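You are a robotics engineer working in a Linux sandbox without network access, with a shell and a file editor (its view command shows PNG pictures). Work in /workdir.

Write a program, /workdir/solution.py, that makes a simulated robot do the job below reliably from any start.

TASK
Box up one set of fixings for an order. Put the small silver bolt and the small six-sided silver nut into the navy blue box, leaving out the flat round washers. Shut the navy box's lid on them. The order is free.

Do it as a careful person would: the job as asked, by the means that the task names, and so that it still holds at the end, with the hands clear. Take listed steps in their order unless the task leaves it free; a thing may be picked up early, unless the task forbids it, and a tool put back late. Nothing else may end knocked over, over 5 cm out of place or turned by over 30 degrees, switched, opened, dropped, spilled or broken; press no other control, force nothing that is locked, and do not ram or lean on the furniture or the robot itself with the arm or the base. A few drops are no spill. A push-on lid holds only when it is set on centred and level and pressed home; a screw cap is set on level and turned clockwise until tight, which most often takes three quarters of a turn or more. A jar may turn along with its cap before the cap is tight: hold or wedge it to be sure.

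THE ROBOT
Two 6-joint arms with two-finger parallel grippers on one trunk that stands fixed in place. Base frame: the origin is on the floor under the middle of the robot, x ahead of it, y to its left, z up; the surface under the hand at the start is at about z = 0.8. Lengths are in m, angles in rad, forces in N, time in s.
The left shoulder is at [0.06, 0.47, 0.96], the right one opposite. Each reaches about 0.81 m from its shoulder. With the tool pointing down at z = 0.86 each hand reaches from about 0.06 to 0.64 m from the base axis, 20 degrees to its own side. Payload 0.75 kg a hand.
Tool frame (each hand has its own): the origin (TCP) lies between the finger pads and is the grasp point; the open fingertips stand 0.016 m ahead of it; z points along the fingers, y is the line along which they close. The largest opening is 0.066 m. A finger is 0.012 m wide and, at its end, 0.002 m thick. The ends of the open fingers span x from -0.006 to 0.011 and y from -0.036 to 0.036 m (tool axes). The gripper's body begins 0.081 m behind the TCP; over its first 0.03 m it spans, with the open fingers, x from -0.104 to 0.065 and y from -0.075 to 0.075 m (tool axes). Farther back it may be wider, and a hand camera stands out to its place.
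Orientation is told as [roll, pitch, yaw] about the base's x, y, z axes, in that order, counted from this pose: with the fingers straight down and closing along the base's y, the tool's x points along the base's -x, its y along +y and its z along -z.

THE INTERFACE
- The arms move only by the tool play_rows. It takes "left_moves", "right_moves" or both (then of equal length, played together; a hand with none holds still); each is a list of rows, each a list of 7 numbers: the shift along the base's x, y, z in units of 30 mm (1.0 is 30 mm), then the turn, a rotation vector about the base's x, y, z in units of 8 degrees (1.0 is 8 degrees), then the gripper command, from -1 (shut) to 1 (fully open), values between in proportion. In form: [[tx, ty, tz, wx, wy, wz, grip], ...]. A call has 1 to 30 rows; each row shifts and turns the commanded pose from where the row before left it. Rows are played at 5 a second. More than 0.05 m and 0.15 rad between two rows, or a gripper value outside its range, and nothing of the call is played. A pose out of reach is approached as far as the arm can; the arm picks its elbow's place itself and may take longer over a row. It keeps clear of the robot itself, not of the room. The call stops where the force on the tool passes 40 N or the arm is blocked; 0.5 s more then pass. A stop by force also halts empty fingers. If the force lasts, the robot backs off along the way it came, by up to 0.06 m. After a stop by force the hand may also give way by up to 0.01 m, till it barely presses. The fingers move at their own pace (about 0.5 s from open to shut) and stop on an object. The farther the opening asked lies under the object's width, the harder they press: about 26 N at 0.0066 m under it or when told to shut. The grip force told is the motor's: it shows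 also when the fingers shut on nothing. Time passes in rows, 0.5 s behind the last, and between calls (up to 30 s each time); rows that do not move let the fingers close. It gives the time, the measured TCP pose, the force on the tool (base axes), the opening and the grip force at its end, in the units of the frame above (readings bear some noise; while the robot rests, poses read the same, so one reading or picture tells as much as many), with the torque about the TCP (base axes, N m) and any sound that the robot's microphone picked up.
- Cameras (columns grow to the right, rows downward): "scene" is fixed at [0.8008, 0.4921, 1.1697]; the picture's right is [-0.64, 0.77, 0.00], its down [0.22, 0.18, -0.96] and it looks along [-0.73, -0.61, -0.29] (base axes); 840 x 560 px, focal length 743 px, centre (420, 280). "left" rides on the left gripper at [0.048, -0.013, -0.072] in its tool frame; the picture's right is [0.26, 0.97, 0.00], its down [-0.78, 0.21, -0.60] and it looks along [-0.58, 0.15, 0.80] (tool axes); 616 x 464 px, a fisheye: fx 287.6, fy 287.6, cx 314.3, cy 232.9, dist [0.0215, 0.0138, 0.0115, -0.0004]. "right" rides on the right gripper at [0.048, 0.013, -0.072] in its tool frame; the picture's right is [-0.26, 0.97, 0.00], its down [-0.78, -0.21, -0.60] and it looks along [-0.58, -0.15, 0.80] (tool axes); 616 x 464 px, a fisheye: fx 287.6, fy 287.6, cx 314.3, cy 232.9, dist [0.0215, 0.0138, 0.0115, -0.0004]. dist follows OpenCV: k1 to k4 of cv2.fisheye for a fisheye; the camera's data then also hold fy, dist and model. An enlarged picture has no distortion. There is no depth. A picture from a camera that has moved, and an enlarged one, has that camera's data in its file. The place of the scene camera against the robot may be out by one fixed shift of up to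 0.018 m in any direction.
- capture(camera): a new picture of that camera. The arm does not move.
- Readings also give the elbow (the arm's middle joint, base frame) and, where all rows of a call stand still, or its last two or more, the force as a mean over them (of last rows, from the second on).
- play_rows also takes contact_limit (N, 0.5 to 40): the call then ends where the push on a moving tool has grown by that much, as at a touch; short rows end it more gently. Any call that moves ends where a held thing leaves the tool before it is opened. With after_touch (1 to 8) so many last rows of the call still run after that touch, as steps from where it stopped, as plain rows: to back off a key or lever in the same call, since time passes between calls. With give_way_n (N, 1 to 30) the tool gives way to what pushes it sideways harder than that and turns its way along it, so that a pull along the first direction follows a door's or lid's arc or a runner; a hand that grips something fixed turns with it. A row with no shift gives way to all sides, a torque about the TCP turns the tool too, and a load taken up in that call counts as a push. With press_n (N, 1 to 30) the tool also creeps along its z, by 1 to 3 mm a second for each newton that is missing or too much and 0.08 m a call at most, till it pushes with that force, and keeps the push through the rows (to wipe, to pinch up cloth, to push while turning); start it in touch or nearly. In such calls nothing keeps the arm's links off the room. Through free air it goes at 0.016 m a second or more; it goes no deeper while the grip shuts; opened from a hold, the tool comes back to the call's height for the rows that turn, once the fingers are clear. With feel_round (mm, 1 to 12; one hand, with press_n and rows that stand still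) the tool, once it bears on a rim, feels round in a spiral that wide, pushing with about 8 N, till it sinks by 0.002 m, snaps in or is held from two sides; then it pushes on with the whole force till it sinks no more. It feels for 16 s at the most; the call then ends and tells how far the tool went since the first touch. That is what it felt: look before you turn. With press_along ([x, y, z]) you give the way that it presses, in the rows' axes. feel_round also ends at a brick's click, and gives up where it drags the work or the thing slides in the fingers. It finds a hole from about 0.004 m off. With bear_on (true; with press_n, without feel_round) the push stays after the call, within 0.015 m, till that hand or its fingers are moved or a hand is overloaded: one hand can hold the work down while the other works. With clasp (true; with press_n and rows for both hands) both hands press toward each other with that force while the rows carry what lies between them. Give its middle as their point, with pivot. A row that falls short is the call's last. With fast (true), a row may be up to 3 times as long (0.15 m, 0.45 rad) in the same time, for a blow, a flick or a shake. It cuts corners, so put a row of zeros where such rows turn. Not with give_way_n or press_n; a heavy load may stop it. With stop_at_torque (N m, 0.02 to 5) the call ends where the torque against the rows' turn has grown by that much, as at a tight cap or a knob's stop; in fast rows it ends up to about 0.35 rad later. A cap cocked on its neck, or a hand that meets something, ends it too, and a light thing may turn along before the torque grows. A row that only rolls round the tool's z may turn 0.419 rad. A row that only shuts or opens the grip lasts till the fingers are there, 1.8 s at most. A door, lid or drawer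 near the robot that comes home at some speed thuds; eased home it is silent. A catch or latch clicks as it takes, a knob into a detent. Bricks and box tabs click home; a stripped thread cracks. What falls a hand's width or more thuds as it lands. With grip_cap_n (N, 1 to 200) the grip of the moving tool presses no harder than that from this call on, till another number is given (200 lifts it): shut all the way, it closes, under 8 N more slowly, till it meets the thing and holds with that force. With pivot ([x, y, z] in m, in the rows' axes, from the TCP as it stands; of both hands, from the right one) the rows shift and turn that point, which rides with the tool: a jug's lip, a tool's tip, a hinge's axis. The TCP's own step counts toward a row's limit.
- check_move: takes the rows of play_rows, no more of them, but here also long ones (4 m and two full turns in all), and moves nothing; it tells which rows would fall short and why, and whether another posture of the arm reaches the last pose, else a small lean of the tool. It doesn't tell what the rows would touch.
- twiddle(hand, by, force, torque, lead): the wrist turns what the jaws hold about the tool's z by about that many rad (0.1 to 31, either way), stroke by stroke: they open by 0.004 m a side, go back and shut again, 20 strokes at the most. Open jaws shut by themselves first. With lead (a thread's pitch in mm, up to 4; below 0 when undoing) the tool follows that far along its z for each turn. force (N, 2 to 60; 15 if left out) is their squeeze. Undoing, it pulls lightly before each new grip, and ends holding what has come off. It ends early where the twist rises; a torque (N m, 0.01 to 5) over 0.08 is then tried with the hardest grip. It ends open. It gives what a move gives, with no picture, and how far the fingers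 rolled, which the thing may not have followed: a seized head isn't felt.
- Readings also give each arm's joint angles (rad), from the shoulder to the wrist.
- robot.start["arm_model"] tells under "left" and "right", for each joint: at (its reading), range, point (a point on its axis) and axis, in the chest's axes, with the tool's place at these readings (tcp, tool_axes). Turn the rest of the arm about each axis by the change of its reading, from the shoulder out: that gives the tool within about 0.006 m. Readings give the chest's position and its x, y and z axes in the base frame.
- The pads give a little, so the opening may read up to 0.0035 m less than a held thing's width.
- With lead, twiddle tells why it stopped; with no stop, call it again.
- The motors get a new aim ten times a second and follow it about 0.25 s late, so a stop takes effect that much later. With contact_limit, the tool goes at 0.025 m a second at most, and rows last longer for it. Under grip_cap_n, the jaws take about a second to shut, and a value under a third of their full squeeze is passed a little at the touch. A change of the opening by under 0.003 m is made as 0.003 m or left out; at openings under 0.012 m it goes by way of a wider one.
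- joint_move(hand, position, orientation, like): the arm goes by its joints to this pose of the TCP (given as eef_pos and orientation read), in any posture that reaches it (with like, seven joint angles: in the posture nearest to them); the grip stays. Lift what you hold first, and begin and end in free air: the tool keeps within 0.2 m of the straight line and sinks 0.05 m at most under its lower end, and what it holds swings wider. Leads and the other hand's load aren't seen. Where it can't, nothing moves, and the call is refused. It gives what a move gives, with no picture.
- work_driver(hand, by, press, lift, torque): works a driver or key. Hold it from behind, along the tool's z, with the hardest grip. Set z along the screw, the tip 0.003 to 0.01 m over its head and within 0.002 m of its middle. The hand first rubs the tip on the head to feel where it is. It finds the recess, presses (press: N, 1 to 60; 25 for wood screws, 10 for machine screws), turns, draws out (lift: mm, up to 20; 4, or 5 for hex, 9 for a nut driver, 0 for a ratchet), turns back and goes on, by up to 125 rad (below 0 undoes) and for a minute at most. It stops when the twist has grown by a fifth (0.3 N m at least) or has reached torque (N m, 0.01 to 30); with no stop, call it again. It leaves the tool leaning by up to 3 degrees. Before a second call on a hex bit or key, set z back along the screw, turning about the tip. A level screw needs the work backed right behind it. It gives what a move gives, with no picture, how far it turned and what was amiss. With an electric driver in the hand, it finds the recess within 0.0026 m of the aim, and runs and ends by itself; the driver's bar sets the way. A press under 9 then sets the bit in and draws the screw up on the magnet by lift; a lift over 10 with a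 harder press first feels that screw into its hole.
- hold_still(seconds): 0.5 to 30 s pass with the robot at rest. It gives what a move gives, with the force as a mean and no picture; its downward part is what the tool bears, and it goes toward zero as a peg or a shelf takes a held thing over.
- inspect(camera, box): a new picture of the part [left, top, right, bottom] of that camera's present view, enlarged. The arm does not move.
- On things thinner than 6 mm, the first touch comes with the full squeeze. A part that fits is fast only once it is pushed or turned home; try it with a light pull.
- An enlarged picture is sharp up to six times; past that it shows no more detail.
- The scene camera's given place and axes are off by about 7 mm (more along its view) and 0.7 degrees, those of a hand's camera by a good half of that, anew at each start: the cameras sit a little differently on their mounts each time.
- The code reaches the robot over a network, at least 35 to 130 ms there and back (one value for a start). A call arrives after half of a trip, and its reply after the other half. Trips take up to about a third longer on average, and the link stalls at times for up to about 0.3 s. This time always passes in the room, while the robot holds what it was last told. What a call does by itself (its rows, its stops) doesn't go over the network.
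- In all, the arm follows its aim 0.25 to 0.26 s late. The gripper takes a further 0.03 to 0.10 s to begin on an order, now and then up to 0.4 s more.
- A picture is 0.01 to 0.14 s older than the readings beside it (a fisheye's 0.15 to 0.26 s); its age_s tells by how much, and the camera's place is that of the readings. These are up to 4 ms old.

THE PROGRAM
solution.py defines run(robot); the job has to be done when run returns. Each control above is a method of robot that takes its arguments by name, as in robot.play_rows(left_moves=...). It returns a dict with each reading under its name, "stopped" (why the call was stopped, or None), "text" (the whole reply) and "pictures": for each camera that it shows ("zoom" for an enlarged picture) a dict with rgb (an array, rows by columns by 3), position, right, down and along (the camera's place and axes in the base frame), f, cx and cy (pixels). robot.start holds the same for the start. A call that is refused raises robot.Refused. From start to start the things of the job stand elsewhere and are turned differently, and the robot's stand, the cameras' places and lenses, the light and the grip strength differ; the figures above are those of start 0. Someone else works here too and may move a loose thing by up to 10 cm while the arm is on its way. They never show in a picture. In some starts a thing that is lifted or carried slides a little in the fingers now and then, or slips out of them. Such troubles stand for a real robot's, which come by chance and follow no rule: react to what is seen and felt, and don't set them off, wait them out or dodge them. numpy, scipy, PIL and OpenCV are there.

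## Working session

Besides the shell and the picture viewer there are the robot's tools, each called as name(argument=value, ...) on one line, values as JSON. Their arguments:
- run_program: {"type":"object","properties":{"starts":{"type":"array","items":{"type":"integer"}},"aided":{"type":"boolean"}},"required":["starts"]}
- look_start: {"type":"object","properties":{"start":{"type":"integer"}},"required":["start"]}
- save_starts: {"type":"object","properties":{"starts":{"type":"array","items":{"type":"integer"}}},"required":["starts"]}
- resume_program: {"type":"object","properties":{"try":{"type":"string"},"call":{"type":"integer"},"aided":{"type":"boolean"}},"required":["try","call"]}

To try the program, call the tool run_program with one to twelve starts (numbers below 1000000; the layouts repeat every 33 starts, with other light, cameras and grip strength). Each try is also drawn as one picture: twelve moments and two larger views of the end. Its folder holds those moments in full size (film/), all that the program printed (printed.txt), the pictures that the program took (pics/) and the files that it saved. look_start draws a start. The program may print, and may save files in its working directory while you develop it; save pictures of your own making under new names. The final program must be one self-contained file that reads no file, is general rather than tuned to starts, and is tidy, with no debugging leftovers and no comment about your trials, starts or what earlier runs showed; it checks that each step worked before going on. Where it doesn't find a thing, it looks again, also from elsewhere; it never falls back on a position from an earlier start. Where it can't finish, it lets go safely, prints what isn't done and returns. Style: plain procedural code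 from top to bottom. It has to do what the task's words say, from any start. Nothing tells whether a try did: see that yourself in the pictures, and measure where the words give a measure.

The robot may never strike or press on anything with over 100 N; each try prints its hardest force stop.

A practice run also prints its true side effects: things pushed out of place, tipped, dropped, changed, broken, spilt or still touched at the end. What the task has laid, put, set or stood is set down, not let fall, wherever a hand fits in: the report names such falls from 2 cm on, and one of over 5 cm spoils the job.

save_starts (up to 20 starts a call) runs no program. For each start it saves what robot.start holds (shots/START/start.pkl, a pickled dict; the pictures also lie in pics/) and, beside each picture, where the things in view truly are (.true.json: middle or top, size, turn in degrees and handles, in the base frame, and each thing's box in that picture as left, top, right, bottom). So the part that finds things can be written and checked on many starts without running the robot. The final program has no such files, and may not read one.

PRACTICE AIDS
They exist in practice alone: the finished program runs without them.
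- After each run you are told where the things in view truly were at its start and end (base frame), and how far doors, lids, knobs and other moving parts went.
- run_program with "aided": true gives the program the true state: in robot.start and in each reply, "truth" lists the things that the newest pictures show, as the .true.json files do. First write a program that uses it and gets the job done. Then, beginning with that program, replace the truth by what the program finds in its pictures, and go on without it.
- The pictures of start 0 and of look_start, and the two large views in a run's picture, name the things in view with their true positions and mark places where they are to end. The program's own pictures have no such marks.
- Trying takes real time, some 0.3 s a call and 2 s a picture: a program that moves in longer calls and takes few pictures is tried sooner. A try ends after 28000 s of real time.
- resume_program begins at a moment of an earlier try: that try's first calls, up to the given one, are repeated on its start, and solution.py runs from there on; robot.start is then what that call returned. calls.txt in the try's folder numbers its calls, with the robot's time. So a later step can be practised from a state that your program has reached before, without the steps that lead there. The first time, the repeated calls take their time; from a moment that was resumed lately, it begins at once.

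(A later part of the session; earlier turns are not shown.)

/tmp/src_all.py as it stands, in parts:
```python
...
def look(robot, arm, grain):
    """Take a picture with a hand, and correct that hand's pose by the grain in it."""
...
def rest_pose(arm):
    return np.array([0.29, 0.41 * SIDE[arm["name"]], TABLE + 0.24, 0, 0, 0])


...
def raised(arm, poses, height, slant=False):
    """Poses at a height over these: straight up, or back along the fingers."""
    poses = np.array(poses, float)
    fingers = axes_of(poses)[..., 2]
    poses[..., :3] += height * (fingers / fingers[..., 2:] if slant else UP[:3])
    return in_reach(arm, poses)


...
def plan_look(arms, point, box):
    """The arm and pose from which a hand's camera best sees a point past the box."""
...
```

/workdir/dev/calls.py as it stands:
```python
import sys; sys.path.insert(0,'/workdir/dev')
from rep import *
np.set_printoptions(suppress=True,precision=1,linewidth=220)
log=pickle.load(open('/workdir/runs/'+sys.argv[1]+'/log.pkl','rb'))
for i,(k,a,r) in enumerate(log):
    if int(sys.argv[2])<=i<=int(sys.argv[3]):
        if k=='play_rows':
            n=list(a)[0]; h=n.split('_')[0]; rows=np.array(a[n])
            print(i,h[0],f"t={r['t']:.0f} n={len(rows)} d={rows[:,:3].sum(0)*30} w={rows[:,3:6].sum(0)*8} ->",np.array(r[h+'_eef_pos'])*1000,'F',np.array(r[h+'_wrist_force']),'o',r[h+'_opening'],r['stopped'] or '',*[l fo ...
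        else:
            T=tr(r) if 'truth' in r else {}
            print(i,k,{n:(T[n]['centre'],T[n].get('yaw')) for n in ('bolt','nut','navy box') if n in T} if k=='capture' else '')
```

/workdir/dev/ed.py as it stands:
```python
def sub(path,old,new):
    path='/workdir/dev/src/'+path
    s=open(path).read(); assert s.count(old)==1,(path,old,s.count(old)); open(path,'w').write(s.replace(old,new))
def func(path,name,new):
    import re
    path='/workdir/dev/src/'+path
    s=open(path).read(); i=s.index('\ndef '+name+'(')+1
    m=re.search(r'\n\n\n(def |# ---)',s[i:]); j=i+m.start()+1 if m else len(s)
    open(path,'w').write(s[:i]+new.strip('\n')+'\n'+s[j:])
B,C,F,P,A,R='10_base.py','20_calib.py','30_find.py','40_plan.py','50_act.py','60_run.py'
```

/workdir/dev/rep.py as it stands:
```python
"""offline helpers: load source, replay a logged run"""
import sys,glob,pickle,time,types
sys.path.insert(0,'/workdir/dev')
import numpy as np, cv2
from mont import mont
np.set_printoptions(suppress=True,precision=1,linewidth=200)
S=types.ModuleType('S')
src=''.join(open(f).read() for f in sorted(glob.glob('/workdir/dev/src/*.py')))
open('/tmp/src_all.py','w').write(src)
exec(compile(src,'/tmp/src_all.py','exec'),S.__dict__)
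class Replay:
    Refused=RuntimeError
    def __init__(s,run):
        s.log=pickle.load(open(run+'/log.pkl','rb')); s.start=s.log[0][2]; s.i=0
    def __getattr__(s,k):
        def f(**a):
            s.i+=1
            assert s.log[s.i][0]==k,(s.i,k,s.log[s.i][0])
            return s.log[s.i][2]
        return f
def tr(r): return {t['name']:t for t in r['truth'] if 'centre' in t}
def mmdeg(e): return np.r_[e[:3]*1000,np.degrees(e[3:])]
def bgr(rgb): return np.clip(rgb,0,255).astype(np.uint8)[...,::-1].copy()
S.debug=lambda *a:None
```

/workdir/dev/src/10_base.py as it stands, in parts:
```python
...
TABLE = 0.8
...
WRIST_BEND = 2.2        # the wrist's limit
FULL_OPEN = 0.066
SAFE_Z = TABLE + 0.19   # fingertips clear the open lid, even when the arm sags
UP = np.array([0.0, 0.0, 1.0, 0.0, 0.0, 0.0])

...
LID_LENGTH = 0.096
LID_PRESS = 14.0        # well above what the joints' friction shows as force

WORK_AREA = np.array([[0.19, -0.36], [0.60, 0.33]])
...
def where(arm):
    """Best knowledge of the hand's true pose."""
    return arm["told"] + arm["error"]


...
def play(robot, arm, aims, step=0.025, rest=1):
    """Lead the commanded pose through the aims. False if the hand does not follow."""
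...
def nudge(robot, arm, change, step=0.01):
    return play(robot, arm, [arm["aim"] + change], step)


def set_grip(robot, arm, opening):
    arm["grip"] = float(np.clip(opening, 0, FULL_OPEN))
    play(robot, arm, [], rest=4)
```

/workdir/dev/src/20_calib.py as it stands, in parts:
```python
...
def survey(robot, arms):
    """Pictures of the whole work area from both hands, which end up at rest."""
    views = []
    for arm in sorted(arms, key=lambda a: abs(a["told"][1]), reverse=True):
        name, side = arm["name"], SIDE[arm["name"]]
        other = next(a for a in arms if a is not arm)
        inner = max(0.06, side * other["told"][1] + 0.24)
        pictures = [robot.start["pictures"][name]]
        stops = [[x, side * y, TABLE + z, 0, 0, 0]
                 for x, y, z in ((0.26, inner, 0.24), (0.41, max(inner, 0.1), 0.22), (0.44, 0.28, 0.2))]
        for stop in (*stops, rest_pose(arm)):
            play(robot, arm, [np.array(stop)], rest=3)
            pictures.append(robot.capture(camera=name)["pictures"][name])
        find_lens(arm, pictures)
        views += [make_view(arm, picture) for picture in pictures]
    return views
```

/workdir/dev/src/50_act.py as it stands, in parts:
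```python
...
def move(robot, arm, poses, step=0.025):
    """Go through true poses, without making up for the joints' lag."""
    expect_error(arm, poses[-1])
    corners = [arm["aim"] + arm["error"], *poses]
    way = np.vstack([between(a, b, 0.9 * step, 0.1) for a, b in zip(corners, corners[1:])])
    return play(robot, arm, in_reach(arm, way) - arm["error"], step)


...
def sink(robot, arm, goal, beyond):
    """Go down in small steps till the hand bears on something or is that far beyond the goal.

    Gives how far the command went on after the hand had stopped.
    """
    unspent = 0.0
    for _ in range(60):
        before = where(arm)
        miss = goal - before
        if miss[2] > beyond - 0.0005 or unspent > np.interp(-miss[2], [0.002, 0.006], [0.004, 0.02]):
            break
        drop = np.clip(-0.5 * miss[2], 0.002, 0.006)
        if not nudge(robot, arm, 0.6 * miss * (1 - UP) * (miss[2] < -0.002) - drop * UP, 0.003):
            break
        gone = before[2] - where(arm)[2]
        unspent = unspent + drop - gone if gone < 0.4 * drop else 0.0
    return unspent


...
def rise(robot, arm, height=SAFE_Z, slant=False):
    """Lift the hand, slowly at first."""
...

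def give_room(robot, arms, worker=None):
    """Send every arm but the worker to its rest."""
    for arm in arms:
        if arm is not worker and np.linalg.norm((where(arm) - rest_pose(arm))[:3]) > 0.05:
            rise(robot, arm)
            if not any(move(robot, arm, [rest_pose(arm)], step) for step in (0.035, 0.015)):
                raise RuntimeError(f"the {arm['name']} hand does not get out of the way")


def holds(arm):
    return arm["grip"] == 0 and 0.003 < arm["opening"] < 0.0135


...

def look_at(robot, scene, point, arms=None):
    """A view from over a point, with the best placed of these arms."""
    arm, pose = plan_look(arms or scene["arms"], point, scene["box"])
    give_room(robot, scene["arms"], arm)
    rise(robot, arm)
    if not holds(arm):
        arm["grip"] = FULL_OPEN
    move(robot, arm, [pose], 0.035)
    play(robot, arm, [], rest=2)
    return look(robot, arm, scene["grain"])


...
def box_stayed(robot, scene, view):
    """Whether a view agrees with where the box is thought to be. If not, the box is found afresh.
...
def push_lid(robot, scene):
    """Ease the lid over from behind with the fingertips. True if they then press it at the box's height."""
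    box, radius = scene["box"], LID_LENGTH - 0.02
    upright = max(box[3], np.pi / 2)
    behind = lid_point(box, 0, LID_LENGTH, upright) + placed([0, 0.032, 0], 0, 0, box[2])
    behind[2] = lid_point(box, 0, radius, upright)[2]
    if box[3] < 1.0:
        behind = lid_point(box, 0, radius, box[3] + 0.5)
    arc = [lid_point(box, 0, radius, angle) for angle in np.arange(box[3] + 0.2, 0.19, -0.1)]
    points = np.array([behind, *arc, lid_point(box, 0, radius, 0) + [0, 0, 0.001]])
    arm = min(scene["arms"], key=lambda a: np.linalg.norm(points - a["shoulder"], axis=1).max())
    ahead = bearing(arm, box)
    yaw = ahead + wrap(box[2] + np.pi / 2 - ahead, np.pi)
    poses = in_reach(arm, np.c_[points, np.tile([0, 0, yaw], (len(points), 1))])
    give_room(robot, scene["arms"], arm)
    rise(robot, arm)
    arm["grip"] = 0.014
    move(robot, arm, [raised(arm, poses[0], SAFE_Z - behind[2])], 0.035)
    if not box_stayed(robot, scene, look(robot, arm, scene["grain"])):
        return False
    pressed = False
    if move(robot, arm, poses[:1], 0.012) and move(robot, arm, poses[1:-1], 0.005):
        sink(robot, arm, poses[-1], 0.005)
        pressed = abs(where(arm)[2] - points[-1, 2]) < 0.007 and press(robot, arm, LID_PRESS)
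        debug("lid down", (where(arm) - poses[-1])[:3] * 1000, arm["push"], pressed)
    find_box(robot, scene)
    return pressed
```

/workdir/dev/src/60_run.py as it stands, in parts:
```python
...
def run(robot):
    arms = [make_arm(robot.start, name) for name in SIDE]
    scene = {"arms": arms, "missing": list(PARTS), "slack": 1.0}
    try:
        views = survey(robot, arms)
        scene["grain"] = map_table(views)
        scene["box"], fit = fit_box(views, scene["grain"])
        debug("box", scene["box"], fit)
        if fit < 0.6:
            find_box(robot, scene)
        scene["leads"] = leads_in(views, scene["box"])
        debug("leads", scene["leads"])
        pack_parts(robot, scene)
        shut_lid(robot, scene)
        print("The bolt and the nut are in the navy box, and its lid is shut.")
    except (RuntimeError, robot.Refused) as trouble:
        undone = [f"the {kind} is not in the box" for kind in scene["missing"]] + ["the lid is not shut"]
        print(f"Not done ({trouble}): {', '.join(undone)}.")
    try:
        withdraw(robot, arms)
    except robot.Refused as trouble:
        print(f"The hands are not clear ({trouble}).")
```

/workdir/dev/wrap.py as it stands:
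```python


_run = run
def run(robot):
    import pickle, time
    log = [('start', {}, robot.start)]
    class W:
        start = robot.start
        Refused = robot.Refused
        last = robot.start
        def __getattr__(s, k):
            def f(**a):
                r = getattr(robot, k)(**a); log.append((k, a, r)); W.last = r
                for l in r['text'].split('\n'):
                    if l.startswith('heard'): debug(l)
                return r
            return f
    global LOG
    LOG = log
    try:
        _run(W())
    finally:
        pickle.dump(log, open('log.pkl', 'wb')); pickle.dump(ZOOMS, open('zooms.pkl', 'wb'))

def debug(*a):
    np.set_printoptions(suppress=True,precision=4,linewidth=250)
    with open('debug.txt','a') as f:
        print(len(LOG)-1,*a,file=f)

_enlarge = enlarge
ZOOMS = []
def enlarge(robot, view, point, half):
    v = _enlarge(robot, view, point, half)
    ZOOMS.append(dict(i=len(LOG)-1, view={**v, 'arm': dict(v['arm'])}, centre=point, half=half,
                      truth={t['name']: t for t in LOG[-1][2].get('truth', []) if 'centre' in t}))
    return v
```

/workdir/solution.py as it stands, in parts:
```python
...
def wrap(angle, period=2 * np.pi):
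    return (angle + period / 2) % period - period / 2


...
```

```bash
cd /workdir; python3 dev/summ.py 015; grep -n "passed its limit" runs/015_start39/calls.txt | cut -c1-200; python3 - <<'E'
import pickle
log=pickle.load(open('runs/015_start39/log.pkl','rb'))
print([i for i,(k,a,r) in enumerate(log) if r.get('stopped')])
E
```

```text
015_start33 16:box0.81/1.90 [n6:.89] | 20:L c0.2  [n6:.87] [n6:.86] down(1,-0,-0.2) o8 drop c2.9 s(-2,5,-1) s(-4,1,7) s(-5,5,4) s(-4,5,5) s(-3,2,5) s(-4,3,2) set(-1,1,-1) [n6:.94] [b1:.86] | 74:L c0.0 relay [b1:.82] [b1:.61] down(0,-1,-0.3) o4 drop c0.2 s(0,8,7) s(1,7,7) s(2,6,17) set(1,-1,-2) [b1:.87] | 120:R c0.2  [b1:.83] <137 settle short [-0.669 0.994 0.759] [ 0.159 -0.02 0.062]> [b1:.85] down(0,0,-0.7) o4 drop c0.3 s(1,-4,5) s(-3,-1,7) s(-2,1,10) s(-2,2,13) s(-4,-0,32) set(-1,-0,-2) [b1:.95 n6:.94] lid(1,1,-2 F16) 214:box0.89/0.00
015_start37 16:box0.81/1.90 [n6:.88] | 20:R c0.0  [n6:.86] [n6:.87] down(1,-1,0.6) o9 drop c0.1 s(-1,-2,7) s(-3,-1,10) s(-2,1,25) set(1,-0,-0) [n6:.93] [b1:.84] | 80:L c0.0  [b1:.74] [b1:.57] down(1,-0,0.3) o4 drop c1.8 s(-4,5,22) s(-4,4,20) s(-3,6,20) s(-2,4,19) set(-1,0,-1) [b1:.88 n6:.92] lid(3,2,1 F14) 161:box0.85/0.00
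015_start39 16:box0.89/1.90 [b1:.84] | 20:L c1.5  [b1:.8] [b1:.81] down(0,-0,1.2) o4 drop c0.1 s(3,-3,-0) s(5,-2,5) s(5,-1,13) s(5,-2,29) <54 NO GRAIN 40 0> 54:BOXCHK(21.8,0.80) 69:box0.91/1.90 drop c0.1 s(-0,-2,10) s(0,-1,9) s(1,0,8) s(2,1,8) s(2,-1,7) <82 NO GRAIN 40 0> 82:BOXCHK(10.3,0.88) s(2,-1,10) set(-1,1,-1) [b1:.84] [n6:.92] | 103:L c0.6  [n6:.92] [n6:.9] down(1,1,24.2) [n6:.92] | 132:L c0.6  [n6:.9] [n6:.87] down(2,-1,0.1) o9 drop c0.3 s(2,2,4) s(2,2,6) s(2,2,15) s(2,2,29) s(-0,0,29) set(-1,1,0) [b1:.82 n6:.88] lid(1,-1,2 F18) 210:box0.89/0.00
015_start41 16:box0.82/1.90 [b1:.87] | 20:L c0.0  [b1:.84] [b1:.59] down(0,0,0.3) o4 drop c0.2 s(-2,3,18) s(-1,3,18) set(-1,1,0) [b1:.87] [n6:.92] | 68:R c0.6  [n6:.82] [n6:.78] down(-1,1,-0.1) o8 drop c0.1 s(-4,-0,13) s(-2,0,15) set(-3,-1,-4) [b1:.86 n6:.92] lid(1,1,0 F19) 149:box0.83/0.00
015_start42 16:box0.89/1.90 [b1:.87] | 20:R c1.2  [b1:.8] [b1:.64] down(-0,-0,0.1) o4 drop c0.1 s(-7,-1,11) s(-7,0,17) s(-5,3,22) s(-4,2,31) set(-0,-0,0) [b1:.84] [n6:.86] | 73:R c0.1  [n6:.88] [n6:.85] down(-3,-0,-0.2) o9 drop c0.1 s(-5,0,13) s(-5,1,18) set(0,0,-1) [n6:.91 b1:.84] 118:BOXCHK(6.0,0.64) lid(3,2,-1 F14) 146:box0.88/0.00
015_start43 16:box0.84/1.88 [n6:.91] | 20:L c0.0  [n6:.87] [n6:.83] down(-0,-1,0.7) o9 drop c0.3 46:BOXCHK(22.0,0.90) 61:box0.81/1.90 drop c0.3 s(-1,7,8) 66:BOXCHK(8.4,0.95) s(-3,8,3) s(-7,3,0) 70:BOXCHK(0.5,-0.01) s(-4,4,1) s(-0,7,-0) s(-0,6,-3) set(-0,-1,-0) [n6:.86] [b1:.87] | 97:L c0.1  [b1:.82] [b1:.59] down(0,-0,0.5) o4 drop c0.6 s(-2,9,19) s(-1,8,17) s(0,9,17) set(1,2,-1) 140:BOXCHK(8.0,0.82) [n6:.86 b1:.81] 143:BOXCHK(8.4,0.48) lid(3,5,-0 F16) 173:box0.83/0.00
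[41]
```

```bash
cd /workdir; python3 dev/calls.py 015_start39 33 55 | grep -v capture; echo; python3 dev/calls.py 015_start39 103 131 | grep -v capture; sed -n '/^103/,/^132/p' runs/015_start39/debug.txt | cut -c1-220
```

```text
33 inspect 
34 l t=58 n=3 d=[-0.1 -0.4 -5.6] w=[-0.2 -0.1 -0.1] -> [405.7  95.7 824.1] F [-6.   6.3  3.9] o 0.0259 
35 l t=60 n=3 d=[-0.5  0.1 -3.8] w=[-0.2 -0.  -0.2] -> [405.9  95.  819.7] F [ 7.  -4.9  4.2] o 0.0259 
36 l t=60 n=2 d=[-0.6  0.5 -2. ] w=[ 0.2  0.3 -0. ] -> [405.6  95.2 817.8] F [-12.1  10.7   2.6] o 0.0259 
37 l t=62 n=2 d=[ 0.  0. -2.] w=[0. 0. 0.] -> [405.3  95.4 817.7] F [-17.4  15.8   6.1] o 0.0259 
38 l t=62 n=2 d=[ 0.  0. -2.] w=[0. 0. 0.] -> [405.3  95.4 817.7] F [-15.7  16.3   7.5] o 0.0259 
39 l t=63 n=2 d=[ 0.  0. -2.] w=[0. 0. 0.] -> [405.4  95.4 817.7] F [-15.4  14.4  10.7] o 0.0261 
40 l t=64 n=2 d=[0.  0.  5.9] w=[0. 0. 0.] -> [405.3  95.4 817.7] F [-18.7  17.1   3.6] o 0.0259 
41 l t=65 n=4 d=[0. 0. 0.] w=[0. 0. 0.] -> [404.5  95.6 817.2] F [-1.9  2.1  0.1] o 0.0045 stopped in row 1 (left hand): the force on the tool passed its limit at 40 N (the readings are from after the stop); the commanded pose is now the measured one
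42 l t=67 n=5 d=[ 0.  0. 30.] w=[0. 0. 0.] -> [400.6  98.7 830.5] F [-0.2  0.1 -8.7] o 0.0045 
43 l t=68 n=3 d=[ 0.   0.  21.7] w=[0. 0. 0.] -> [401.7  97.7 853. ] F [-1.3  2.1 -8.2] o 0.0045 
44 l t=69 n=4 d=[-0.   0.  25.3] w=[-0.1 -0.1  0. ] -> [402.2  97.7 877.1] F [-1.6  1.6 -8.5] o 0.0045 
45 l t=72 n=11 d=[-3.2  2.6 87.2] w=[-0.4 -0.1  0.4] -> [404.5  94.3 965.3] F [-2.1  1.3 -8.6] o 0.0045 
47 l t=76 n=11 d=[-44.2 -35.   11.3] w=[ -5.4  -9.6 -29.6] -> [362.2  60.1 980.1] F [ 24.6 -27.2   5.5] o 0.0045 
49 l t=79 n=10 d=[-44.3 -35.5  -0.3] w=[ -1.3  -7.4 -30.5] -> [316.9  25.4 988. ] F [ -9.3  14.9 -10.4] o 0.0045 
51 l t=82 n=10 d=[-35.  -27.7 -19.7] w=[  2.3  -4.1 -23.9] -> [281.8  -2.3 982.1] F [ 2.9 -7.4  7.5] o 0.0045 
53 l t=86 n=10 d=[ -0.8  -0.8 -88.4] w=[ 0.4 -0.2  0.1] -> [280.9  -1.8 888. ] F [  5.7 -11.7   4.1] o 0.0045 
55 l t=87 n=5 d=[ 3.9 -0.4 33.4] w=[-0.   1.4 -0.2] -> [281.2  -1.6 917.8] F [-10.7  20.6  -6.2] o 0.0045 

103 inspect 
104 l t=172 n=18 d=[ 41.3 -39.1  -0. ] w=[ -4.4 -13.3 -79.5] -> [ 470.4   63.1 1010.1] F [-8.4  7.  -1.6] o 0.0446 
106 l t=175 n=8 d=[  -1.2   -2.8 -121. ] w=[ 7.   6.9 -0.1] -> [470.5  63.1 889.6] F [-23.6  23.7  -5.4] o 0.0256 
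108 l t=178 n=5 d=[ -1.1  -0.7 -36.6] w=[ 0.9 -0.8  0.5] -> [469.8  61.3 857. ] F [ 6.  -5.1  6.2] o 0.0256 
110 inspect 
111 l t=180 n=4 d=[ -0.4   1.1 -27.6] w=[0.7 0.5 0.2] -> [468.2  62.6 825.5] F [-23.4  23.5   0.8] o 0.0256 
112 l t=181 n=2 d=[ 1.7 -0.  -0.3] w=[-0.6 -0.4  0.2] -> [468.7  60.8 821. ] F [ 11.7 -12.    2.3] o 0.0256 
113 l t=182 n=2 d=[1.2 1.8 4.2] w=[-0.  -0.3  0.1] -> [468.2  63.6 817.8] F [ 10.6 -10.4  -1.4] o 0.0256 
114 l t=183 n=2 d=[ 1.7 -1.   7.4] w=[-0.3 -0.5 -0.2] -> [468.1  64.8 817.6] F [-1.9  2.4 -5.3] o 0.0256 
115 l t=184 n=2 d=[ 1.8 -2.2  7.6] w=[-0.8 -0.4 -0.1] -> [469.   63.3 821.4] F [-5.8  4.8 -5.2] o 0.0256 
116 l t=185 n=2 d=[ 0.9 -0.7  3.8] w=[-0.4 -0.3 -0.1] -> [469.1  63.7 821.5] F [-3.   1.9 -8.9] o 0.0256 
117 l t=186 n=2 d=[ 0.8 -1.1  3.7] w=[-0.4 -0.5 -0.1] -> [471.8  61.  828.9] F [ 26.3 -26.   -3.6] o 0.0256 
118 l t=186 n=2 d=[-1.9  1.6 -3.7] w=[ 0.6  0.5 -0. ] -> [469.8  63.3 825.8] F [ 25.7 -25.8  -3.7] o 0.0256 
120 inspect 
121 l t=188 n=3 d=[ 0.  -0.4 -5.6] w=[ 0.1  0.2 -0. ] -> [469.7  63.6 825.9] F [-2.7  3.3 -4.4] o 0.0256 
122 l t=190 n=3 d=[ 0.1 -0.7 -5.9] w=[ 0.1  0.  -0. ] -> [470.4  62.7 826.8] F [-2.7  2.6 -0.6] o 0.0256 
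123 l t=191 n=4 d=[-0.3 -0.1 -6. ] w=[ 0.2  0.2 -0. ] -> [472.5  60.6 826.7] F [-2.1  2.7  1.9] o 0.0256 
124 l t=192 n=4 d=[-1.6  1.1 -6. ] w=[0.6 0.5 0. ] -> [471.8  61.7 825.8] F [-15.5  14.6   1. ] o 0.0256 
125 l t=194 n=4 d=[ 0.   0.  23.9] w=[0. 0. 0.] -> [470.6  63.  838.4] F [-12.4  13.4  -2.8] o 0.0256 
126 l t=195 n=4 d=[0. 0. 0.] w=[0. 0. 0.] -> [470.6  63.  838.4] F [-13.4  13.   -2.5] o 0.0256 
127 l t=196 n=4 d=[-2.2  2.7 24.6] w=[ 0.   1.8 -0.2] -> [468.5  62.7 866.8] F [-21.   20.1  -3.7] o 0.0256 
128 l t=199 n=9 d=[ -2.2   2.2 135.5] w=[-7.8 -7.9  0. ] -> [468.2  63.3 984.8] F [ 7.1 -7.2 -5. ] o 0.0256 
129 l t=203 n=18 d=[-37.7  39.2   2.1] w=[ 4.3 13.8 79.2] -> [432.8 102.  993.6] F [ 13.8 -13.    0.9] o 0.0656 
130 l t=204 n=2 d=[0. 0. 0.] w=[0. 0. 0.] -> [432.7 102.  993.6] F [ 13.7 -12.9  -0.2] o 0.0656 
103 parts [('nut', 60, array([0.4715, 0.0624, 0.8   ]), np.float64(3.06), 0.92)]
103 left {'pose': array([ 0.4715,  0.0624,  0.8   ,  0.    , -0.    , -2.1762]), 'opening': 0.026, 'slant': False, 'cost': np.float64(0.5721498668281155)} True
105 box check [0. 3.] [0. 0.] 3.0 0.002904162633107454
110 parts [('nut', 60, array([0.4709, 0.0616, 0.8   ]), np.float64(3.03), 0.92)]
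110 hand off [ 0.5419 -1.28   42.5837]
120 parts [('nut', 60, array([0.471 , 0.0618, 0.8   ]), np.float64(3.06), 0.9)]
120 hand off [ 0.0386  0.5729 11.2123]
125 down [ 0.6817  0.5779 24.208 ]
131 box check [-1.5  1. ] [-0.8594  0.    ] 1.9 0.7768459821236533
131 spots [0.4715 0.0624 0.8   ] [array([0.4704, 0.0623, 0.804 ]), array([ 0.2783, -0.0126,  0.804 ]), array([0.5906, 0.2456, 0.804 ])]
132 parts [('nut', 60, array([0.4715, 0.0623, 0.8   ]), np.float64(2.86), 0.92)]
```

```bash
cd /workdir; python3 - <<'E'
import pickle,glob,numpy as np
for run in sorted(glob.glob('runs/01[2345]_start*')):
    log=pickle.load(open(run+'/log.pkl','rb'))
    s=''
    for h in('left','right'):
        f=np.array([r[h+'_wrist_force'] for k,a,r in log if k=='play_rows' and h+'_moves' in a and r[h+'_eef_pos'][2]>0.825 and not 0.85<r[h+'_eef_pos'][2]<0.858])
        n=np.linalg.norm(f,axis=1)
        s+=f' {h[0]} max {n.max():.0f} p90 {np.percentile(n,90):.0f} z {f[:,2].min():.0f}..{f[:,2].max():.0f};'
    print(run[5:],s)
E
python3 - <<'E'
import pickle,numpy as np
log=pickle.load(open('/workdir/runs/015_start39/log.pkl','rb'))
for i in (40,47,117): print(log[i][2]['left_joint angles'],log[i][2]['left_wrist_force'],log[i][2]['left_wrist_torque'])
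E
```

```text
012_start10  l max 28 p90 24 z -10..6; r max 29 p90 25 z -11..8;
012_start11  l max 38 p90 32 z -24..7; r max 29 p90 21 z -10..11;
012_start12  l max 32 p90 28 z -9..7; r max 36 p90 29 z -11..8;
012_start13  l max 36 p90 33 z -12..8; r max 33 p90 31 z -11..6;
012_start14  l max 31 p90 29 z -10..8; r max 29 p90 19 z -10..7;
012_start8  l max 33 p90 30 z -11..7; r max 33 p90 32 z -13..6;
012_start9  l max 33 p90 32 z -11..8; r max 32 p90 20 z -10..8;
013_start11  l max 30 p90 28 z -10..6; r max 24 p90 22 z -8..6;
013_start15  l max 30 p90 29 z -12..8; r max 32 p90 22 z -10..7;
013_start16  l max 33 p90 30 z -12..7; r max 33 p90 28 z -12..7;
013_start17  l max 28 p90 21 z -10..7; r max 33 p90 28 z -11..7;
013_start18  l max 36 p90 33 z -13..9; r max 26 p90 20 z -9..6;
013_start19  l max 35 p90 30 z -11..8; r max 35 p90 26 z -12..7;
014_start33  l max 30 p90 24 z -11..7; r max 29 p90 23 z -10..7;
014_start34  l max 36 p90 31 z -12..7; r max 36 p90 25 z -9..7;
014_start35  l max 32 p90 30 z -12..8; r max 30 p90 24 z -10..7;
014_start36  l max 30 p90 28 z -12..7; r max 31 p90 29 z -12..6;
014_start38  l max 27 p90 25 z -10..6; r max 34 p90 30 z -11..7;
014_start40  l max 30 p90 29 z -12..7; r max 32 p90 24 z -10..7;
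015_start33  l max 33 p90 24 z -10..7; r max 27 p90 23 z -10..6;
015_start37  l max 32 p90 30 z -12..8; r max 32 p90 26 z -11..6;
015_start39  l max 37 p90 33 z -11..8; r max 29 p90 27 z -10..4;
015_start41  l max 30 p90 27 z -10..7; r max 34 p90 30 z -13..8;
015_start42  l max 33 p90 32 z -12..8; r max 31 p90 23 z -10..8;
015_start43  l max 27 p90 24 z -10..7; r max 30 p90 28 z -11..8;
[0.693, 0.922, 0.0, 0.974, 0.344, 1.541, 0.667] [-18.7, 17.1, 3.6] [-0.23, -0.24, 0.13]
[0.846, 0.782, 0.0, 0.661, 0.241, 1.916, 0.414] [24.6, -27.2, 5.5] [0.19, 0.31, -0.06]
[0.782, 1.002, 0.0, 0.712, 0.002, 1.435, -1.386] [26.3, -26.0, -3.6] [0.2, 0.24, 0.01]
```

```bash
cd /workdir/dev; python3 - <<'E'
from ed import *
sub(B,'''LID_PRESS = 14.0        # well above what the joints' friction shows as force
''','')
sub(B,'''FULL_OPEN = 0.066
''','''FULL_OPEN = 0.066
FIRM_PUSH = 14.0        # more upward force than the joints' friction can feign
''')
func(B,'set_grip','''
def set_grip(robot, arm, opening):
    arm["grip"] = opening
    for _ in range(3):
        if play(robot, arm, [], rest=4):
            break
''')
func(A,'press','''
def press(robot, arm):
    """Push on downward from a touch. True once the push is firm."""
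    for _ in range(10):
        if not nudge(robot, arm, -0.002 * UP) or arm["push"] > FIRM_PUSH:
            break
    return arm["push"] > FIRM_PUSH
''')
sub(A,'press(robot, arm, LID_PRESS)','press(robot, arm)')
sub(A,'''        if miss[2] > beyond - 0.0005 or unspent > np.interp(-miss[2], [0.002, 0.006], [0.004, 0.02]):
            break
''','''        stalled = unspent > np.interp(-miss[2], [0.002, 0.008], [0.004, 0.04])
        if stalled or arm["push"] > FIRM_PUSH or miss[2] > beyond - 0.0005:
            break
''')
func(A,'give_room','''
def travel(robot, arm, pose):
    """Rise and go to a pose high over the table, more slowly after a stop."""
    rise(robot, arm)
    if not any(move(robot, arm, [pose], step) for step in (0.035, 0.015, 0.008)):
        raise RuntimeError(f"the {arm['name']} arm is blocked")


def give_room(robot, arms, worker=None):
    """Send every arm but the worker to its rest."""
    for arm in arms:
        if arm is not worker and np.linalg.norm((where(arm) - rest_pose(arm))[:3]) > 0.05:
            travel(robot, arm, rest_pose(arm))


def go_over(robot, scene, arm, pose, opening):
    """Bring a hand high over the table, with the other out of its way, and look. Empty fingers take the opening."""
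    give_room(robot, scene["arms"], arm)
    rise(robot, arm)
    if not holds(arm):
        arm["grip"] = opening
    travel(robot, arm, pose)
    play(robot, arm, [], rest=2)
    return look(robot, arm, scene["grain"])
''')
func(A,'look_at','''
def look_at(robot, scene, point, arms=None):
    """A view from over a point, with the best placed of these arms."""
    return go_over(robot, scene, *plan_look(arms or scene["arms"], point, scene["box"]), FULL_OPEN)
''')
sub(A,'''    give_room(robot, scene["arms"], arm)
    rise(robot, arm)
    arm["grip"] = 0.045
    move(robot, arm, [raised(arm, goal, SAFE_Z - TABLE, slant)], 0.035)
    if not box_stayed(robot, scene, look(robot, arm, scene["grain"])):
        return None
''','''    if not box_stayed(robot, scene, go_over(robot, scene, arm, raised(arm, goal, SAFE_Z - TABLE, slant), 0.045)):
        return None
''')
sub(A,'''    give_room(robot, scene["arms"], arm)
    rise(robot, arm)
    arm["grip"] = 0.014
    move(robot, arm, [raised(arm, poses[0], SAFE_Z - behind[2])], 0.035)
    if not box_stayed(robot, scene, look(robot, arm, scene["grain"])):
        return False
''','''    if not box_stayed(robot, scene, go_over(robot, scene, arm, raised(arm, poses[0], SAFE_Z - behind[2]), 0.014)):
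        return False
''')
sub(C,'''            play(robot, arm, [np.array(stop)], rest=3)
''','''            if not any(play(robot, arm, [np.array(stop)], step, rest=3) for step in (0.025, 0.015, 0.008)):
                raise RuntimeError(f"the {name} arm is blocked")
''')
sub(R,'''    except robot.Refused as trouble:
        print(f"The hands''','''    except (RuntimeError, robot.Refused) as trouble:
        print(f"The hands''')
E
grep -n "errors seen" src/*
```

```text
src/10_base.py:232:    arm = {"name": name, "error": np.zeros(6), "errors seen": [], "grip": FULL_OPEN,
src/10_base.py:256:    view["arm"]["errors seen"].append((view["pose"][:2], view["arm"]["error"]))
src/10_base.py:261:    places, errors = zip(*arm["errors seen"])
```

```bash
cd /workdir/dev; python3 - <<'E'
from ed import *
sub(C,'''            if not any(play(robot, arm, [np.array(stop)], step, rest=3) for step in (0.025, 0.015, 0.008)):
                raise RuntimeError(f"the {name} arm is blocked")
''','''            for step in (0.025, 0.015, 0.008):
                if play(robot, arm, [np.array(stop)], step, rest=3):
                    break
''')
sub(A,'''    if not any(move(robot, arm, [pose], step) for step in (0.035, 0.015, 0.008)):
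''','''    arrived = any(move(robot, arm, [pose], step) for step in (0.035, 0.015, 0.008))
    if not arrived and np.linalg.norm((where(arm) - pose)[:3]) > 0.05:
''')
E
cat > inject.py <<'E'

# ---- practice only: faults put in on purpose to try the recovery
_move = move
_carry = carry
_find_part = find_part
_push_lid = push_lid
INJ = {'carries': 0, 'armed': None, 'finds': 0, 'lids': 0}
def carry(robot, scene, arm, way):
    INJ['carries'] += 1
    if INJ['carries'] in SLIP_AT:
        INJ['armed'] = SLIP_AT[INJ['carries']]
    if INJ['carries'] in BOX_AT:
        scene['box'] = scene['box'] + BOX_AT[INJ['carries']]; debug('INJ box')
    return _carry(robot, scene, arm, way)
def move(robot, arm, poses, step=0.025):
    ok = _move(robot, arm, poses, step)
    if INJ['armed'] is not None and holds(arm):
        INJ['armed'] -= 1
        if INJ['armed'] <= 0:
            INJ['armed'] = None; debug('INJ slip', where(arm)[:3])
            set_grip(robot, arm, 0.016); set_grip(robot, arm, 0)
            return False
    return ok
def find_part(robot, scene, kinds):
    found = _find_part(robot, scene, kinds)
    INJ['finds'] += 1
    if found and INJ['finds'] in PART_AT:
        true = found[0]['at']
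        found[0]['at'] = true + PART_AT[INJ['finds']]; debug('INJ part')
        scene['leads'] = [l for l in scene['leads'] if np.linalg.norm(l - true) > 0.02]
    return found
E
cat > mki.sh <<'E'
#!/bin/sh
cd /workdir; (cat dev/src/*.py dev/wrap.py dev/inject.py; echo "$1") > solution.py; python3 -m pyflakes solution.py; wc -l solution.py
E
sh mki.sh "SLIP_AT={1:1,3:2}; BOX_AT={}; PART_AT={1:[0.02,0.09,0]}"
```

```text
1282 solution.py
python3.13: No module named pyflakes
```

run_program(starts=[44,45,46,47], aided=true)

```text
start 44: the program ran to its end; ended at 314 s after 204 calls; force stops 0; side effects: none; picture: runs/016_start44/film.png
truly, at the start (base frame, m): bolt middle [0.4, 0.09, 0.804], turned -90.0 degrees; navy box top [0.302, -0.057, 0.803], turned -113.0 degrees; nut middle [0.345, 0.096, 0.802], turned -58.0 degrees; navy box lid middle [0.36, -0.081, 0.882], turned to 110.0 degrees (shut 0.0, open 150.0); navy box middle [0.302, -0.057, 0.818], turned -113.0 degrees; cardboard offcut middle [0.525, -0.35, 0.801], turned -80.0 degrees; small zip bag middle [0.642, -0.133, 0.81], its own corners [[0.617, -0.182, 0.81], [0.676, -0.176, 0.811], [0.667, -0.086, 0.81], [0.608, -0.092, 0.809]], 100% lying open; small zip bag middle [0.642, -0.126, 0.807], its own corners [[0.615, -0.174, 0.807], [0.675, -0.17, 0.808], [0.669, -0.081, 0.808], [0.609, -0.085, 0.807]], 100% lying open; small zip bag middle [0.642, -0.119, 0.805], its own corners [[0.609, -0.164, 0.805], [0.669, -0.168, 0.806], [0.675, -0.078, 0.805], [0.615, -0.074, 0.805]], 100% lying open; small zip bag middle [0.642, -0.113, 0.804], its own corners [[0.616, -0.162, 0.803], [0.676, -0.157, 0.803], [0.668, -0.067, 0.804], [0.609, -0.072, 0.804]], 100% lying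 open; cardboard offcut middle [0.586, -0.352, 0.801], turned 15.0 degrees; small zip bag middle [0.642, -0.106, 0.802], its own corners [[0.612, -0.153, 0.802], [0.672, -0.153, 0.802], [0.672, -0.063, 0.803], [0.612, -0.063, 0.803]], 100% lying open; uppermost zip bag middle [0.655, -0.119, 0.814], its own corners [[0.629, -0.168, 0.816], [0.689, -0.163, 0.816], [0.681, -0.073, 0.812], [0.621, -0.079, 0.812]], 100% lying open; small zip bag middle [0.655, -0.1, 0.811], its own corners [[0.626, -0.147, 0.812], [0.686, -0.145, 0.813], [0.684, -0.055, 0.809], [0.624, -0.057, 0.809]], 100% lying open; small zip bag middle [0.655, -0.132, 0.804], its own corners [[0.63, -0.182, 0.803], [0.69, -0.175, 0.804], [0.68, -0.086, 0.804], [0.62, -0.093, 0.804]], 100% lying open; small zip bag middle [0.655, -0.093, 0.808], its own corners [[0.623, -0.138, 0.808], [0.683, -0.141, 0.808], [0.687, -0.051, 0.807], [0.627, -0.048, 0.807]], 100% lying open
truly, at the end (base frame, m): bolt middle [0.333, -0.027, 0.809], turned 102.0 degrees; navy box top [0.3, -0.059, 0.803], turned -113.0 degrees; nut middle [0.317, -0.041, 0.806], turned 20.0 degrees; navy box lid middle [0.299, -0.059, 0.837], turned to -0.0 degrees (shut 0.0, open 150.0); parcel scale tare button middle [0.519, -0.525, 0.819], slid to -0.0 (shut 0.0, open 0.002); cardboard offcut middle [0.525, -0.35, 0.801], turned -80.0 degrees; cardboard offcut middle [0.586, -0.352, 0.801], turned 15.0 degrees; parcel scale middle [0.605, -0.47, 0.809], turned -90.0 degrees; box long tuck flap A middle [0.627, 0.35, 0.829], turned to 90.0 degrees (shut 90.0, open 0.0); box front wall middle [0.619, 0.284, 0.829], turned to 90.0 degrees (shut 90.0, open 0.0); box inner wall middle [0.626, 0.284, 0.83], turned to 180.0 degrees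 (shut 180.0, open 0.0); packing slip middle [0.535, -0.645, 0.8], turned -87.0 degrees; washer middle [0.593, 0.247, 0.801], turned -90.0 degrees; navy box middle [0.3, -0.059, 0.818], turned -113.0 degrees; box long tuck flap B middle [0.62, 0.217, 0.83], turned to 90.0 degrees (shut 90.0, open 0.0); box side wall A middle [0.674, 0.395, 0.826], turned to 89.0 degrees (shut 90.0, open 0.0)
truly, parts that move: navy box lid turns from 0 (shut) to 150 (open) degrees: 110 at the start, -0 to 110 on the way, -0 at the end; parcel scale tare button slides from 0 (shut) to 2 (open) mm: -0 at the start, -0 to -0 on the way, -0 at the end; box long tuck flap B turns from 90 (shut) to 0 (open) degrees: 90 at the start, 90 to 90 on the way, 90 at the end; box side wall B turns from 90 (shut) to 0 (open) degrees: 88 at the start, 88 to 88 on the way, 88 at the end; box front wall turns from 90 (shut) to 0 (open) degrees: 90 at the start, 90 to 90 on the way, 90 at the end; box inner wall turns from 180 (shut) to 0 (open) degrees: 180 at the start, 180 to 180 on the way, 180 at the end; second blank lid flap A turns from 90 (shut) to 0 (open) degrees: 0 at the start, 0 to 0 on the way, 0 at the end; third blank lid flap A turns from 90 (shut) to 0 (open) degrees: 0 at the start, 0 to 0 on the way, 0 at the end
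The nut slipped out on the way.
The bolt slipped out on the way.
The bolt and the nut are in the navy box, and its lid is shut.

start 45: the program ran to its end; ended at 592 s after 430 calls; force stops 0; side effects: nut held on the floor; picture: runs/016_start45/film.png
truly, at the start (base frame, m): bolt middle [0.4, 0.14, 0.804], turned -90.0 degrees; navy box top [0.374, -0.091, 0.803], turned 70.0 degrees; nut middle [0.414, 0.062, 0.802], turned -72.0 degrees; navy box lid middle [0.315, -0.07, 0.882], turned to 110.0 degrees (shut 0.0, open 150.0); navy box middle [0.374, -0.091, 0.818], turned 70.0 degrees; cardboard offcut middle [0.525, -0.3, 0.801], turned -80.0 degrees; cardboard offcut middle [0.586, -0.302, 0.801], turned 15.0 degrees; small zip bag middle [0.642, -0.083, 0.81], its own corners [[0.617, -0.132, 0.81], [0.676, -0.126, 0.811], [0.667, -0.036, 0.81], [0.608, -0.042, 0.809]], 100% lying open; small zip bag middle [0.642, -0.076, 0.807], its own corners [[0.615, -0.124, 0.807], [0.675, -0.12, 0.808], [0.669, -0.031, 0.808], [0.609, -0.035, 0.807]], 100% lying open; small zip bag middle [0.642, -0.069, 0.805], its own corners [[0.609, -0.114, 0.805], [0.669, -0.118, 0.806], [0.675, -0.028, 0.805], [0.615, -0.024, 0.805]], 100% lying open; small zip bag middle [0.642, -0.063, 0.804], its own corners [[0.616, -0.112, 0.803], [0.676, -0.107, 0.803], [0.668, -0.017, 0.804], [0.609, -0.022, 0.804]], 100% lying open; washer middle [0.593, 0.297, 0.801], turned -90.0 degrees; small zip bag middle [0.642, -0.056, 0.802], its own corners [[0.612, -0.103, 0.802], [0.672, -0.103, 0.802], [0.672, -0.013, 0.803], [0.612, -0.013, 0.803]], 100% lying open; uppermost zip bag middle [0.655, -0.069, 0.814], its own corners [[0.629, -0.118, 0.816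], [0.689, -0.113, 0.816], [0.681, -0.023, 0.812], [0.621, -0.029, 0.812]], 100% lying open; small zip bag middle [0.655, -0.082, 0.804], its own corners [[0.63, -0.132, 0.803], [0.69, -0.125, 0.804], [0.68, -0.036, 0.804], [0.62, -0.043, 0.804]], 100% lying open; small zip bag middle [0.655, -0.05, 0.811], its own corners [[0.626, -0.097, 0.812], [0.686, -0.095, 0.813], [0.684, -0.005, 0.809], [0.624, -0.007, 0.809]], 100% lying open
truly, at the end (base frame, m): bolt middle [0.397, -0.067, 0.809], turned -76.0 degrees; navy box top [0.372, -0.087, 0.803], turned 70.0 degrees; navy box lid middle [0.313, -0.065, 0.882], turned to 110.0 degrees (shut 0.0, open 150.0); parcel scale tare button middle [0.519, -0.475, 0.819], slid to -0.0 (shut 0.0, open 0.002); cardboard offcut middle [0.525, -0.3, 0.801], turned -80.0 degrees; parcel scale middle [0.605, -0.42, 0.809], turned -90.0 degrees; packing slip middle [0.535, -0.595, 0.8], turned -87.0 degrees; cardboard offcut middle [0.586, -0.302, 0.801], turned 15.0 degrees; box front wall middle [0.619, 0.334, 0.829], turned to 90.0 degrees (shut 90.0, open 0.0); box inner wall middle [0.626, 0.334, 0.83], turned to 180.0 degrees (shut 180.0, open 0.0); washer middle [0.593, 0.297, 0.801], turned -90.0 degrees; navy box middle [0.372, -0.087, 0.818], turned 70.0 degrees; box long tuck flap B middle [0.62, 0.267, 0.83], turned to 90.0 degrees (shut 90.0, open 0.0)
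truly, parts that move: navy box lid turns from 0 (shut) to 150 (open) degrees: 110 at the start, 110 to 110 on the way, 110 at the end; box side wall B turns from 90 (shut) to 0 (open) degrees: 88 at the start, 88 to 88 on the way, 88 at the end; box front wall turns from 90 (shut) to 0 (open) degrees: 90 at the start, 90 to 90 on the way, 90 at the end; box inner wall turns from 180 (shut) to 0 (open) degrees: 180 at the start, 180 to 180 on the way, 180 at the end; parcel scale tare button slides from 0 (shut) to 2 (open) mm: -0 at the start, -0 to -0 on the way, -0 at the end; box long tuck flap B turns from 90 (shut) to 0 (open) degrees: 90 at the start, 90 to 90 on the way, 90 at the end; box back wall turns from 90 (shut) to 57 (open) degrees: 57 at the start, 57 to 57 on the way, 57 at the end; box short tuck flap B turns from 90 (shut) to 0 (open) degrees: -3 at the start, -3 to -3 on the way, -3 at the end
The bolt slipped out on the way.
The nut slipped out on the way.
A move fell short: stopped in row 4 (right hand): the held thing left the tool; the commanded pose is now the measured one
The nut slipped out on the way.
Not done (a part is nowhere to be seen): the nut is not in the box, the lid is not shut.

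start 46: the program ran to its end; ended at 313 s after 200 calls; force stops 0; side effects: none; picture: runs/016_start46/film.png
truly, at the start (base frame, m): bolt middle [0.4, 0.09, 0.804], turned -90.0 degrees; navy box top [0.382, -0.049, 0.803], turned 84.0 degrees; nut middle [0.338, 0.172, 0.802], turned 52.0 degrees; navy box lid middle [0.32, -0.042, 0.882], turned to 110.0 degrees (shut 0.0, open 150.0); navy box middle [0.382, -0.049, 0.818], turned 84.0 degrees; washer middle [0.593, 0.247, 0.801], turned -90.0 degrees; box front wall middle [0.619, 0.284, 0.829], turned to 90.0 degrees (shut 90.0, open 0.0); box inner wall middle [0.626, 0.284, 0.83], turned to 180.0 degrees (shut 180.0, open 0.0); cardboard offcut middle [0.525, -0.35, 0.801], turned -80.0 degrees; box side wall B middle [0.663, 0.168, 0.826], turned to 88.0 degrees (shut 90.0, open 0.0); small zip bag middle [0.642, -0.133, 0.81], its own corners [[0.617, -0.182, 0.81], [0.676, -0.176, 0.811], [0.667, -0.086, 0.81], [0.608, -0.092, 0.809]], 100% lying open; small zip bag middle [0.642, -0.126, 0.807], its own corners [[0.615, -0.174, 0.807], [0.675, -0.17, 0.808], [0.669, -0.081, 0.808], [0.609, -0.085, 0.807]], 100% lying open; small zip bag middle [0.642, -0.119, 0.805], its own corners [[0.609, -0.164, 0.805], [0.669, -0.168, 0.806], [0.675, -0.078, 0.805], [0.615, -0.074, 0.805]], 100% lying open; small zip bag middle [0.642, -0.113, 0.804], its own corners [[0.616, -0.162, 0.803], [0.676, -0.157, 0.803], [0.668, -0.067, 0.804], [0.609, -0.072, 0.804]], 100% lying open; small zip bag middle [0.642, -0.106, 0.802], its own corners [[0.612, -0.153, 0.802], [0.672, -0.153, 0.802], [0.672, -0.063, 0.803], [0.612, -0.063, 0.803]], 100% lying open; cardboard offcut middle [0.586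, -0.352, 0.801], turned 15.0 degrees
truly, at the end (base frame, m): bolt middle [0.42, 0.009, 0.808], turned -43.0 degrees; navy box top [0.384, -0.049, 0.803], turned 84.0 degrees; nut middle [0.394, -0.025, 0.806], turned -131.0 degrees; navy box lid middle [0.386, -0.049, 0.837], turned to -0.0 degrees (shut 0.0, open 150.0); parcel scale tare button middle [0.519, -0.525, 0.819], slid to -0.0 (shut 0.0, open 0.002); cardboard offcut middle [0.525, -0.35, 0.801], turned -80.0 degrees; cardboard offcut middle [0.586, -0.352, 0.801], turned 15.0 degrees; parcel scale middle [0.605, -0.47, 0.809], turned -90.0 degrees; box front wall middle [0.619, 0.284, 0.829], turned to 90.0 degrees (shut 90.0, open 0.0); packing slip middle [0.535, -0.645, 0.8], turned -87.0 degrees; box inner wall middle [0.626, 0.284, 0.83], turned to 180.0 degrees (shut 180.0, open 0.0); washer middle [0.593, 0.247, 0.801], turned -90.0 degrees; box long tuck flap B middle [0.62, 0.217, 0.83], turned to 90.0 degrees (shut 90.0, open 0.0); navy box middle [0.384, -0.049, 0.818], turned 84.0 degrees
truly, parts that move: navy box lid turns from 0 (shut) to 150 (open) degrees: 110 at the start, -0 to 110 on the way, -0 at the end; box front wall turns from 90 (shut) to 0 (open) degrees: 90 at the start, 90 to 90 on the way, 90 at the end; box inner wall turns from 180 (shut) to 0 (open) degrees: 180 at the start, 180 to 180 on the way, 180 at the end; box side wall B turns from 90 (shut) to 0 (open) degrees: 88 at the start, 88 to 88 on the way, 88 at the end; parcel scale tare button slides from 0 (shut) to 2 (open) mm: -0 at the start, -0 to -0 on the way, -0 at the end; box long tuck flap B turns from 90 (shut) to 0 (open) degrees: 90 at the start, 90 to 90 on the way, 90 at the end; box lid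 flap B turns from 90 (shut) to 0 (open) degrees: 47 at the start, 47 to 47 on the way, 47 at the end; second blank lid flap A turns from 90 (shut) to 0 (open) degrees: 0 at the start, 0 to 0 on the way, 0 at the end
The nut slipped out on the way.
The bolt slipped out on the way.
The bolt and the nut are in the navy box, and its lid is shut.

start 47: the program ran to its end; ended at 429 s after 280 calls; force stops 0; side effects: none; picture: runs/016_start47/film.png
truly, at the start (base frame, m): bolt middle [0.4, 0.04, 0.804], turned -90.0 degrees; navy box top [0.312, -0.145, 0.803], turned -129.0 degrees; nut middle [0.263, -0.03, 0.802], turned 79.0 degrees; navy box lid middle [0.361, -0.184, 0.882], turned to 110.0 degrees (shut 0.0, open 150.0); navy box middle [0.312, -0.145, 0.818], turned -129.0 degrees; cardboard offcut middle [0.525, -0.4, 0.801], turned -80.0 degrees; washer middle [0.593, 0.197, 0.801], turned -90.0 degrees; box front wall middle [0.619, 0.234, 0.829], turned to 90.0 degrees (shut 90.0, open 0.0)
truly, at the end (base frame, m): bolt middle [0.301, -0.175, 0.809], turned 20.0 degrees; navy box top [0.312, -0.147, 0.803], turned -129.0 degrees; nut middle [0.33, -0.127, 0.806], turned -106.0 degrees; navy box lid middle [0.31, -0.145, 0.837], turned to -0.0 degrees (shut 0.0, open 150.0); cardboard offcut middle [0.525, -0.4, 0.801], turned -80.0 degrees; navy box middle [0.312, -0.147, 0.818], turned -129.0 degrees; parcel scale tare button middle [0.519, -0.575, 0.819], slid to -0.0 (shut 0.0, open 0.002); cardboard offcut middle [0.585, -0.402, 0.801], turned 15.0 degrees; parcel scale middle [0.605, -0.52, 0.809], turned -90.0 degrees; box front wall middle [0.619, 0.234, 0.829], turned to 90.0 degrees (shut 90.0,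 open 0.0); box inner wall middle [0.626, 0.233, 0.83], turned to 180.0 degrees (shut 180.0, open 0.0)
truly, parts that move: navy box lid turns from 0 (shut) to 150 (open) degrees: 110 at the start, -0 to 110 on the way, -0 at the end; box front wall turns from 90 (shut) to 0 (open) degrees: 90 at the start, 90 to 90 on the way, 90 at the end; parcel scale tare button slides from 0 (shut) to 2 (open) mm: -0 at the start, -0 to -0 on the way, -0 at the end; box long tuck flap B turns from 90 (shut) to 0 (open) degrees: 90 at the start, 90 to 90 on the way, 90 at the end; box inner wall turns from 180 (shut) to 0 (open) degrees: 180 at the start, 180 to 180 on the way, 180 at the end; box side wall B turns from 90 (shut) to 0 (open) degrees: 88 at the start, 88 to 88 on the way, 88 at the end; second blank lid flap A turns from 90 (shut) to 0 (open) degrees: 0 at the start, 0 to 0 on the way, 0 at the end; third blank lid flap A turns from 90 (shut) to 0 (open) degrees: 0 at the start, 0 to 0 on the way, 0 at the end
The nut slipped out on the way.
The bolt slipped out on the way.
The bolt and the nut are in the navy box, and its lid is shut.
```

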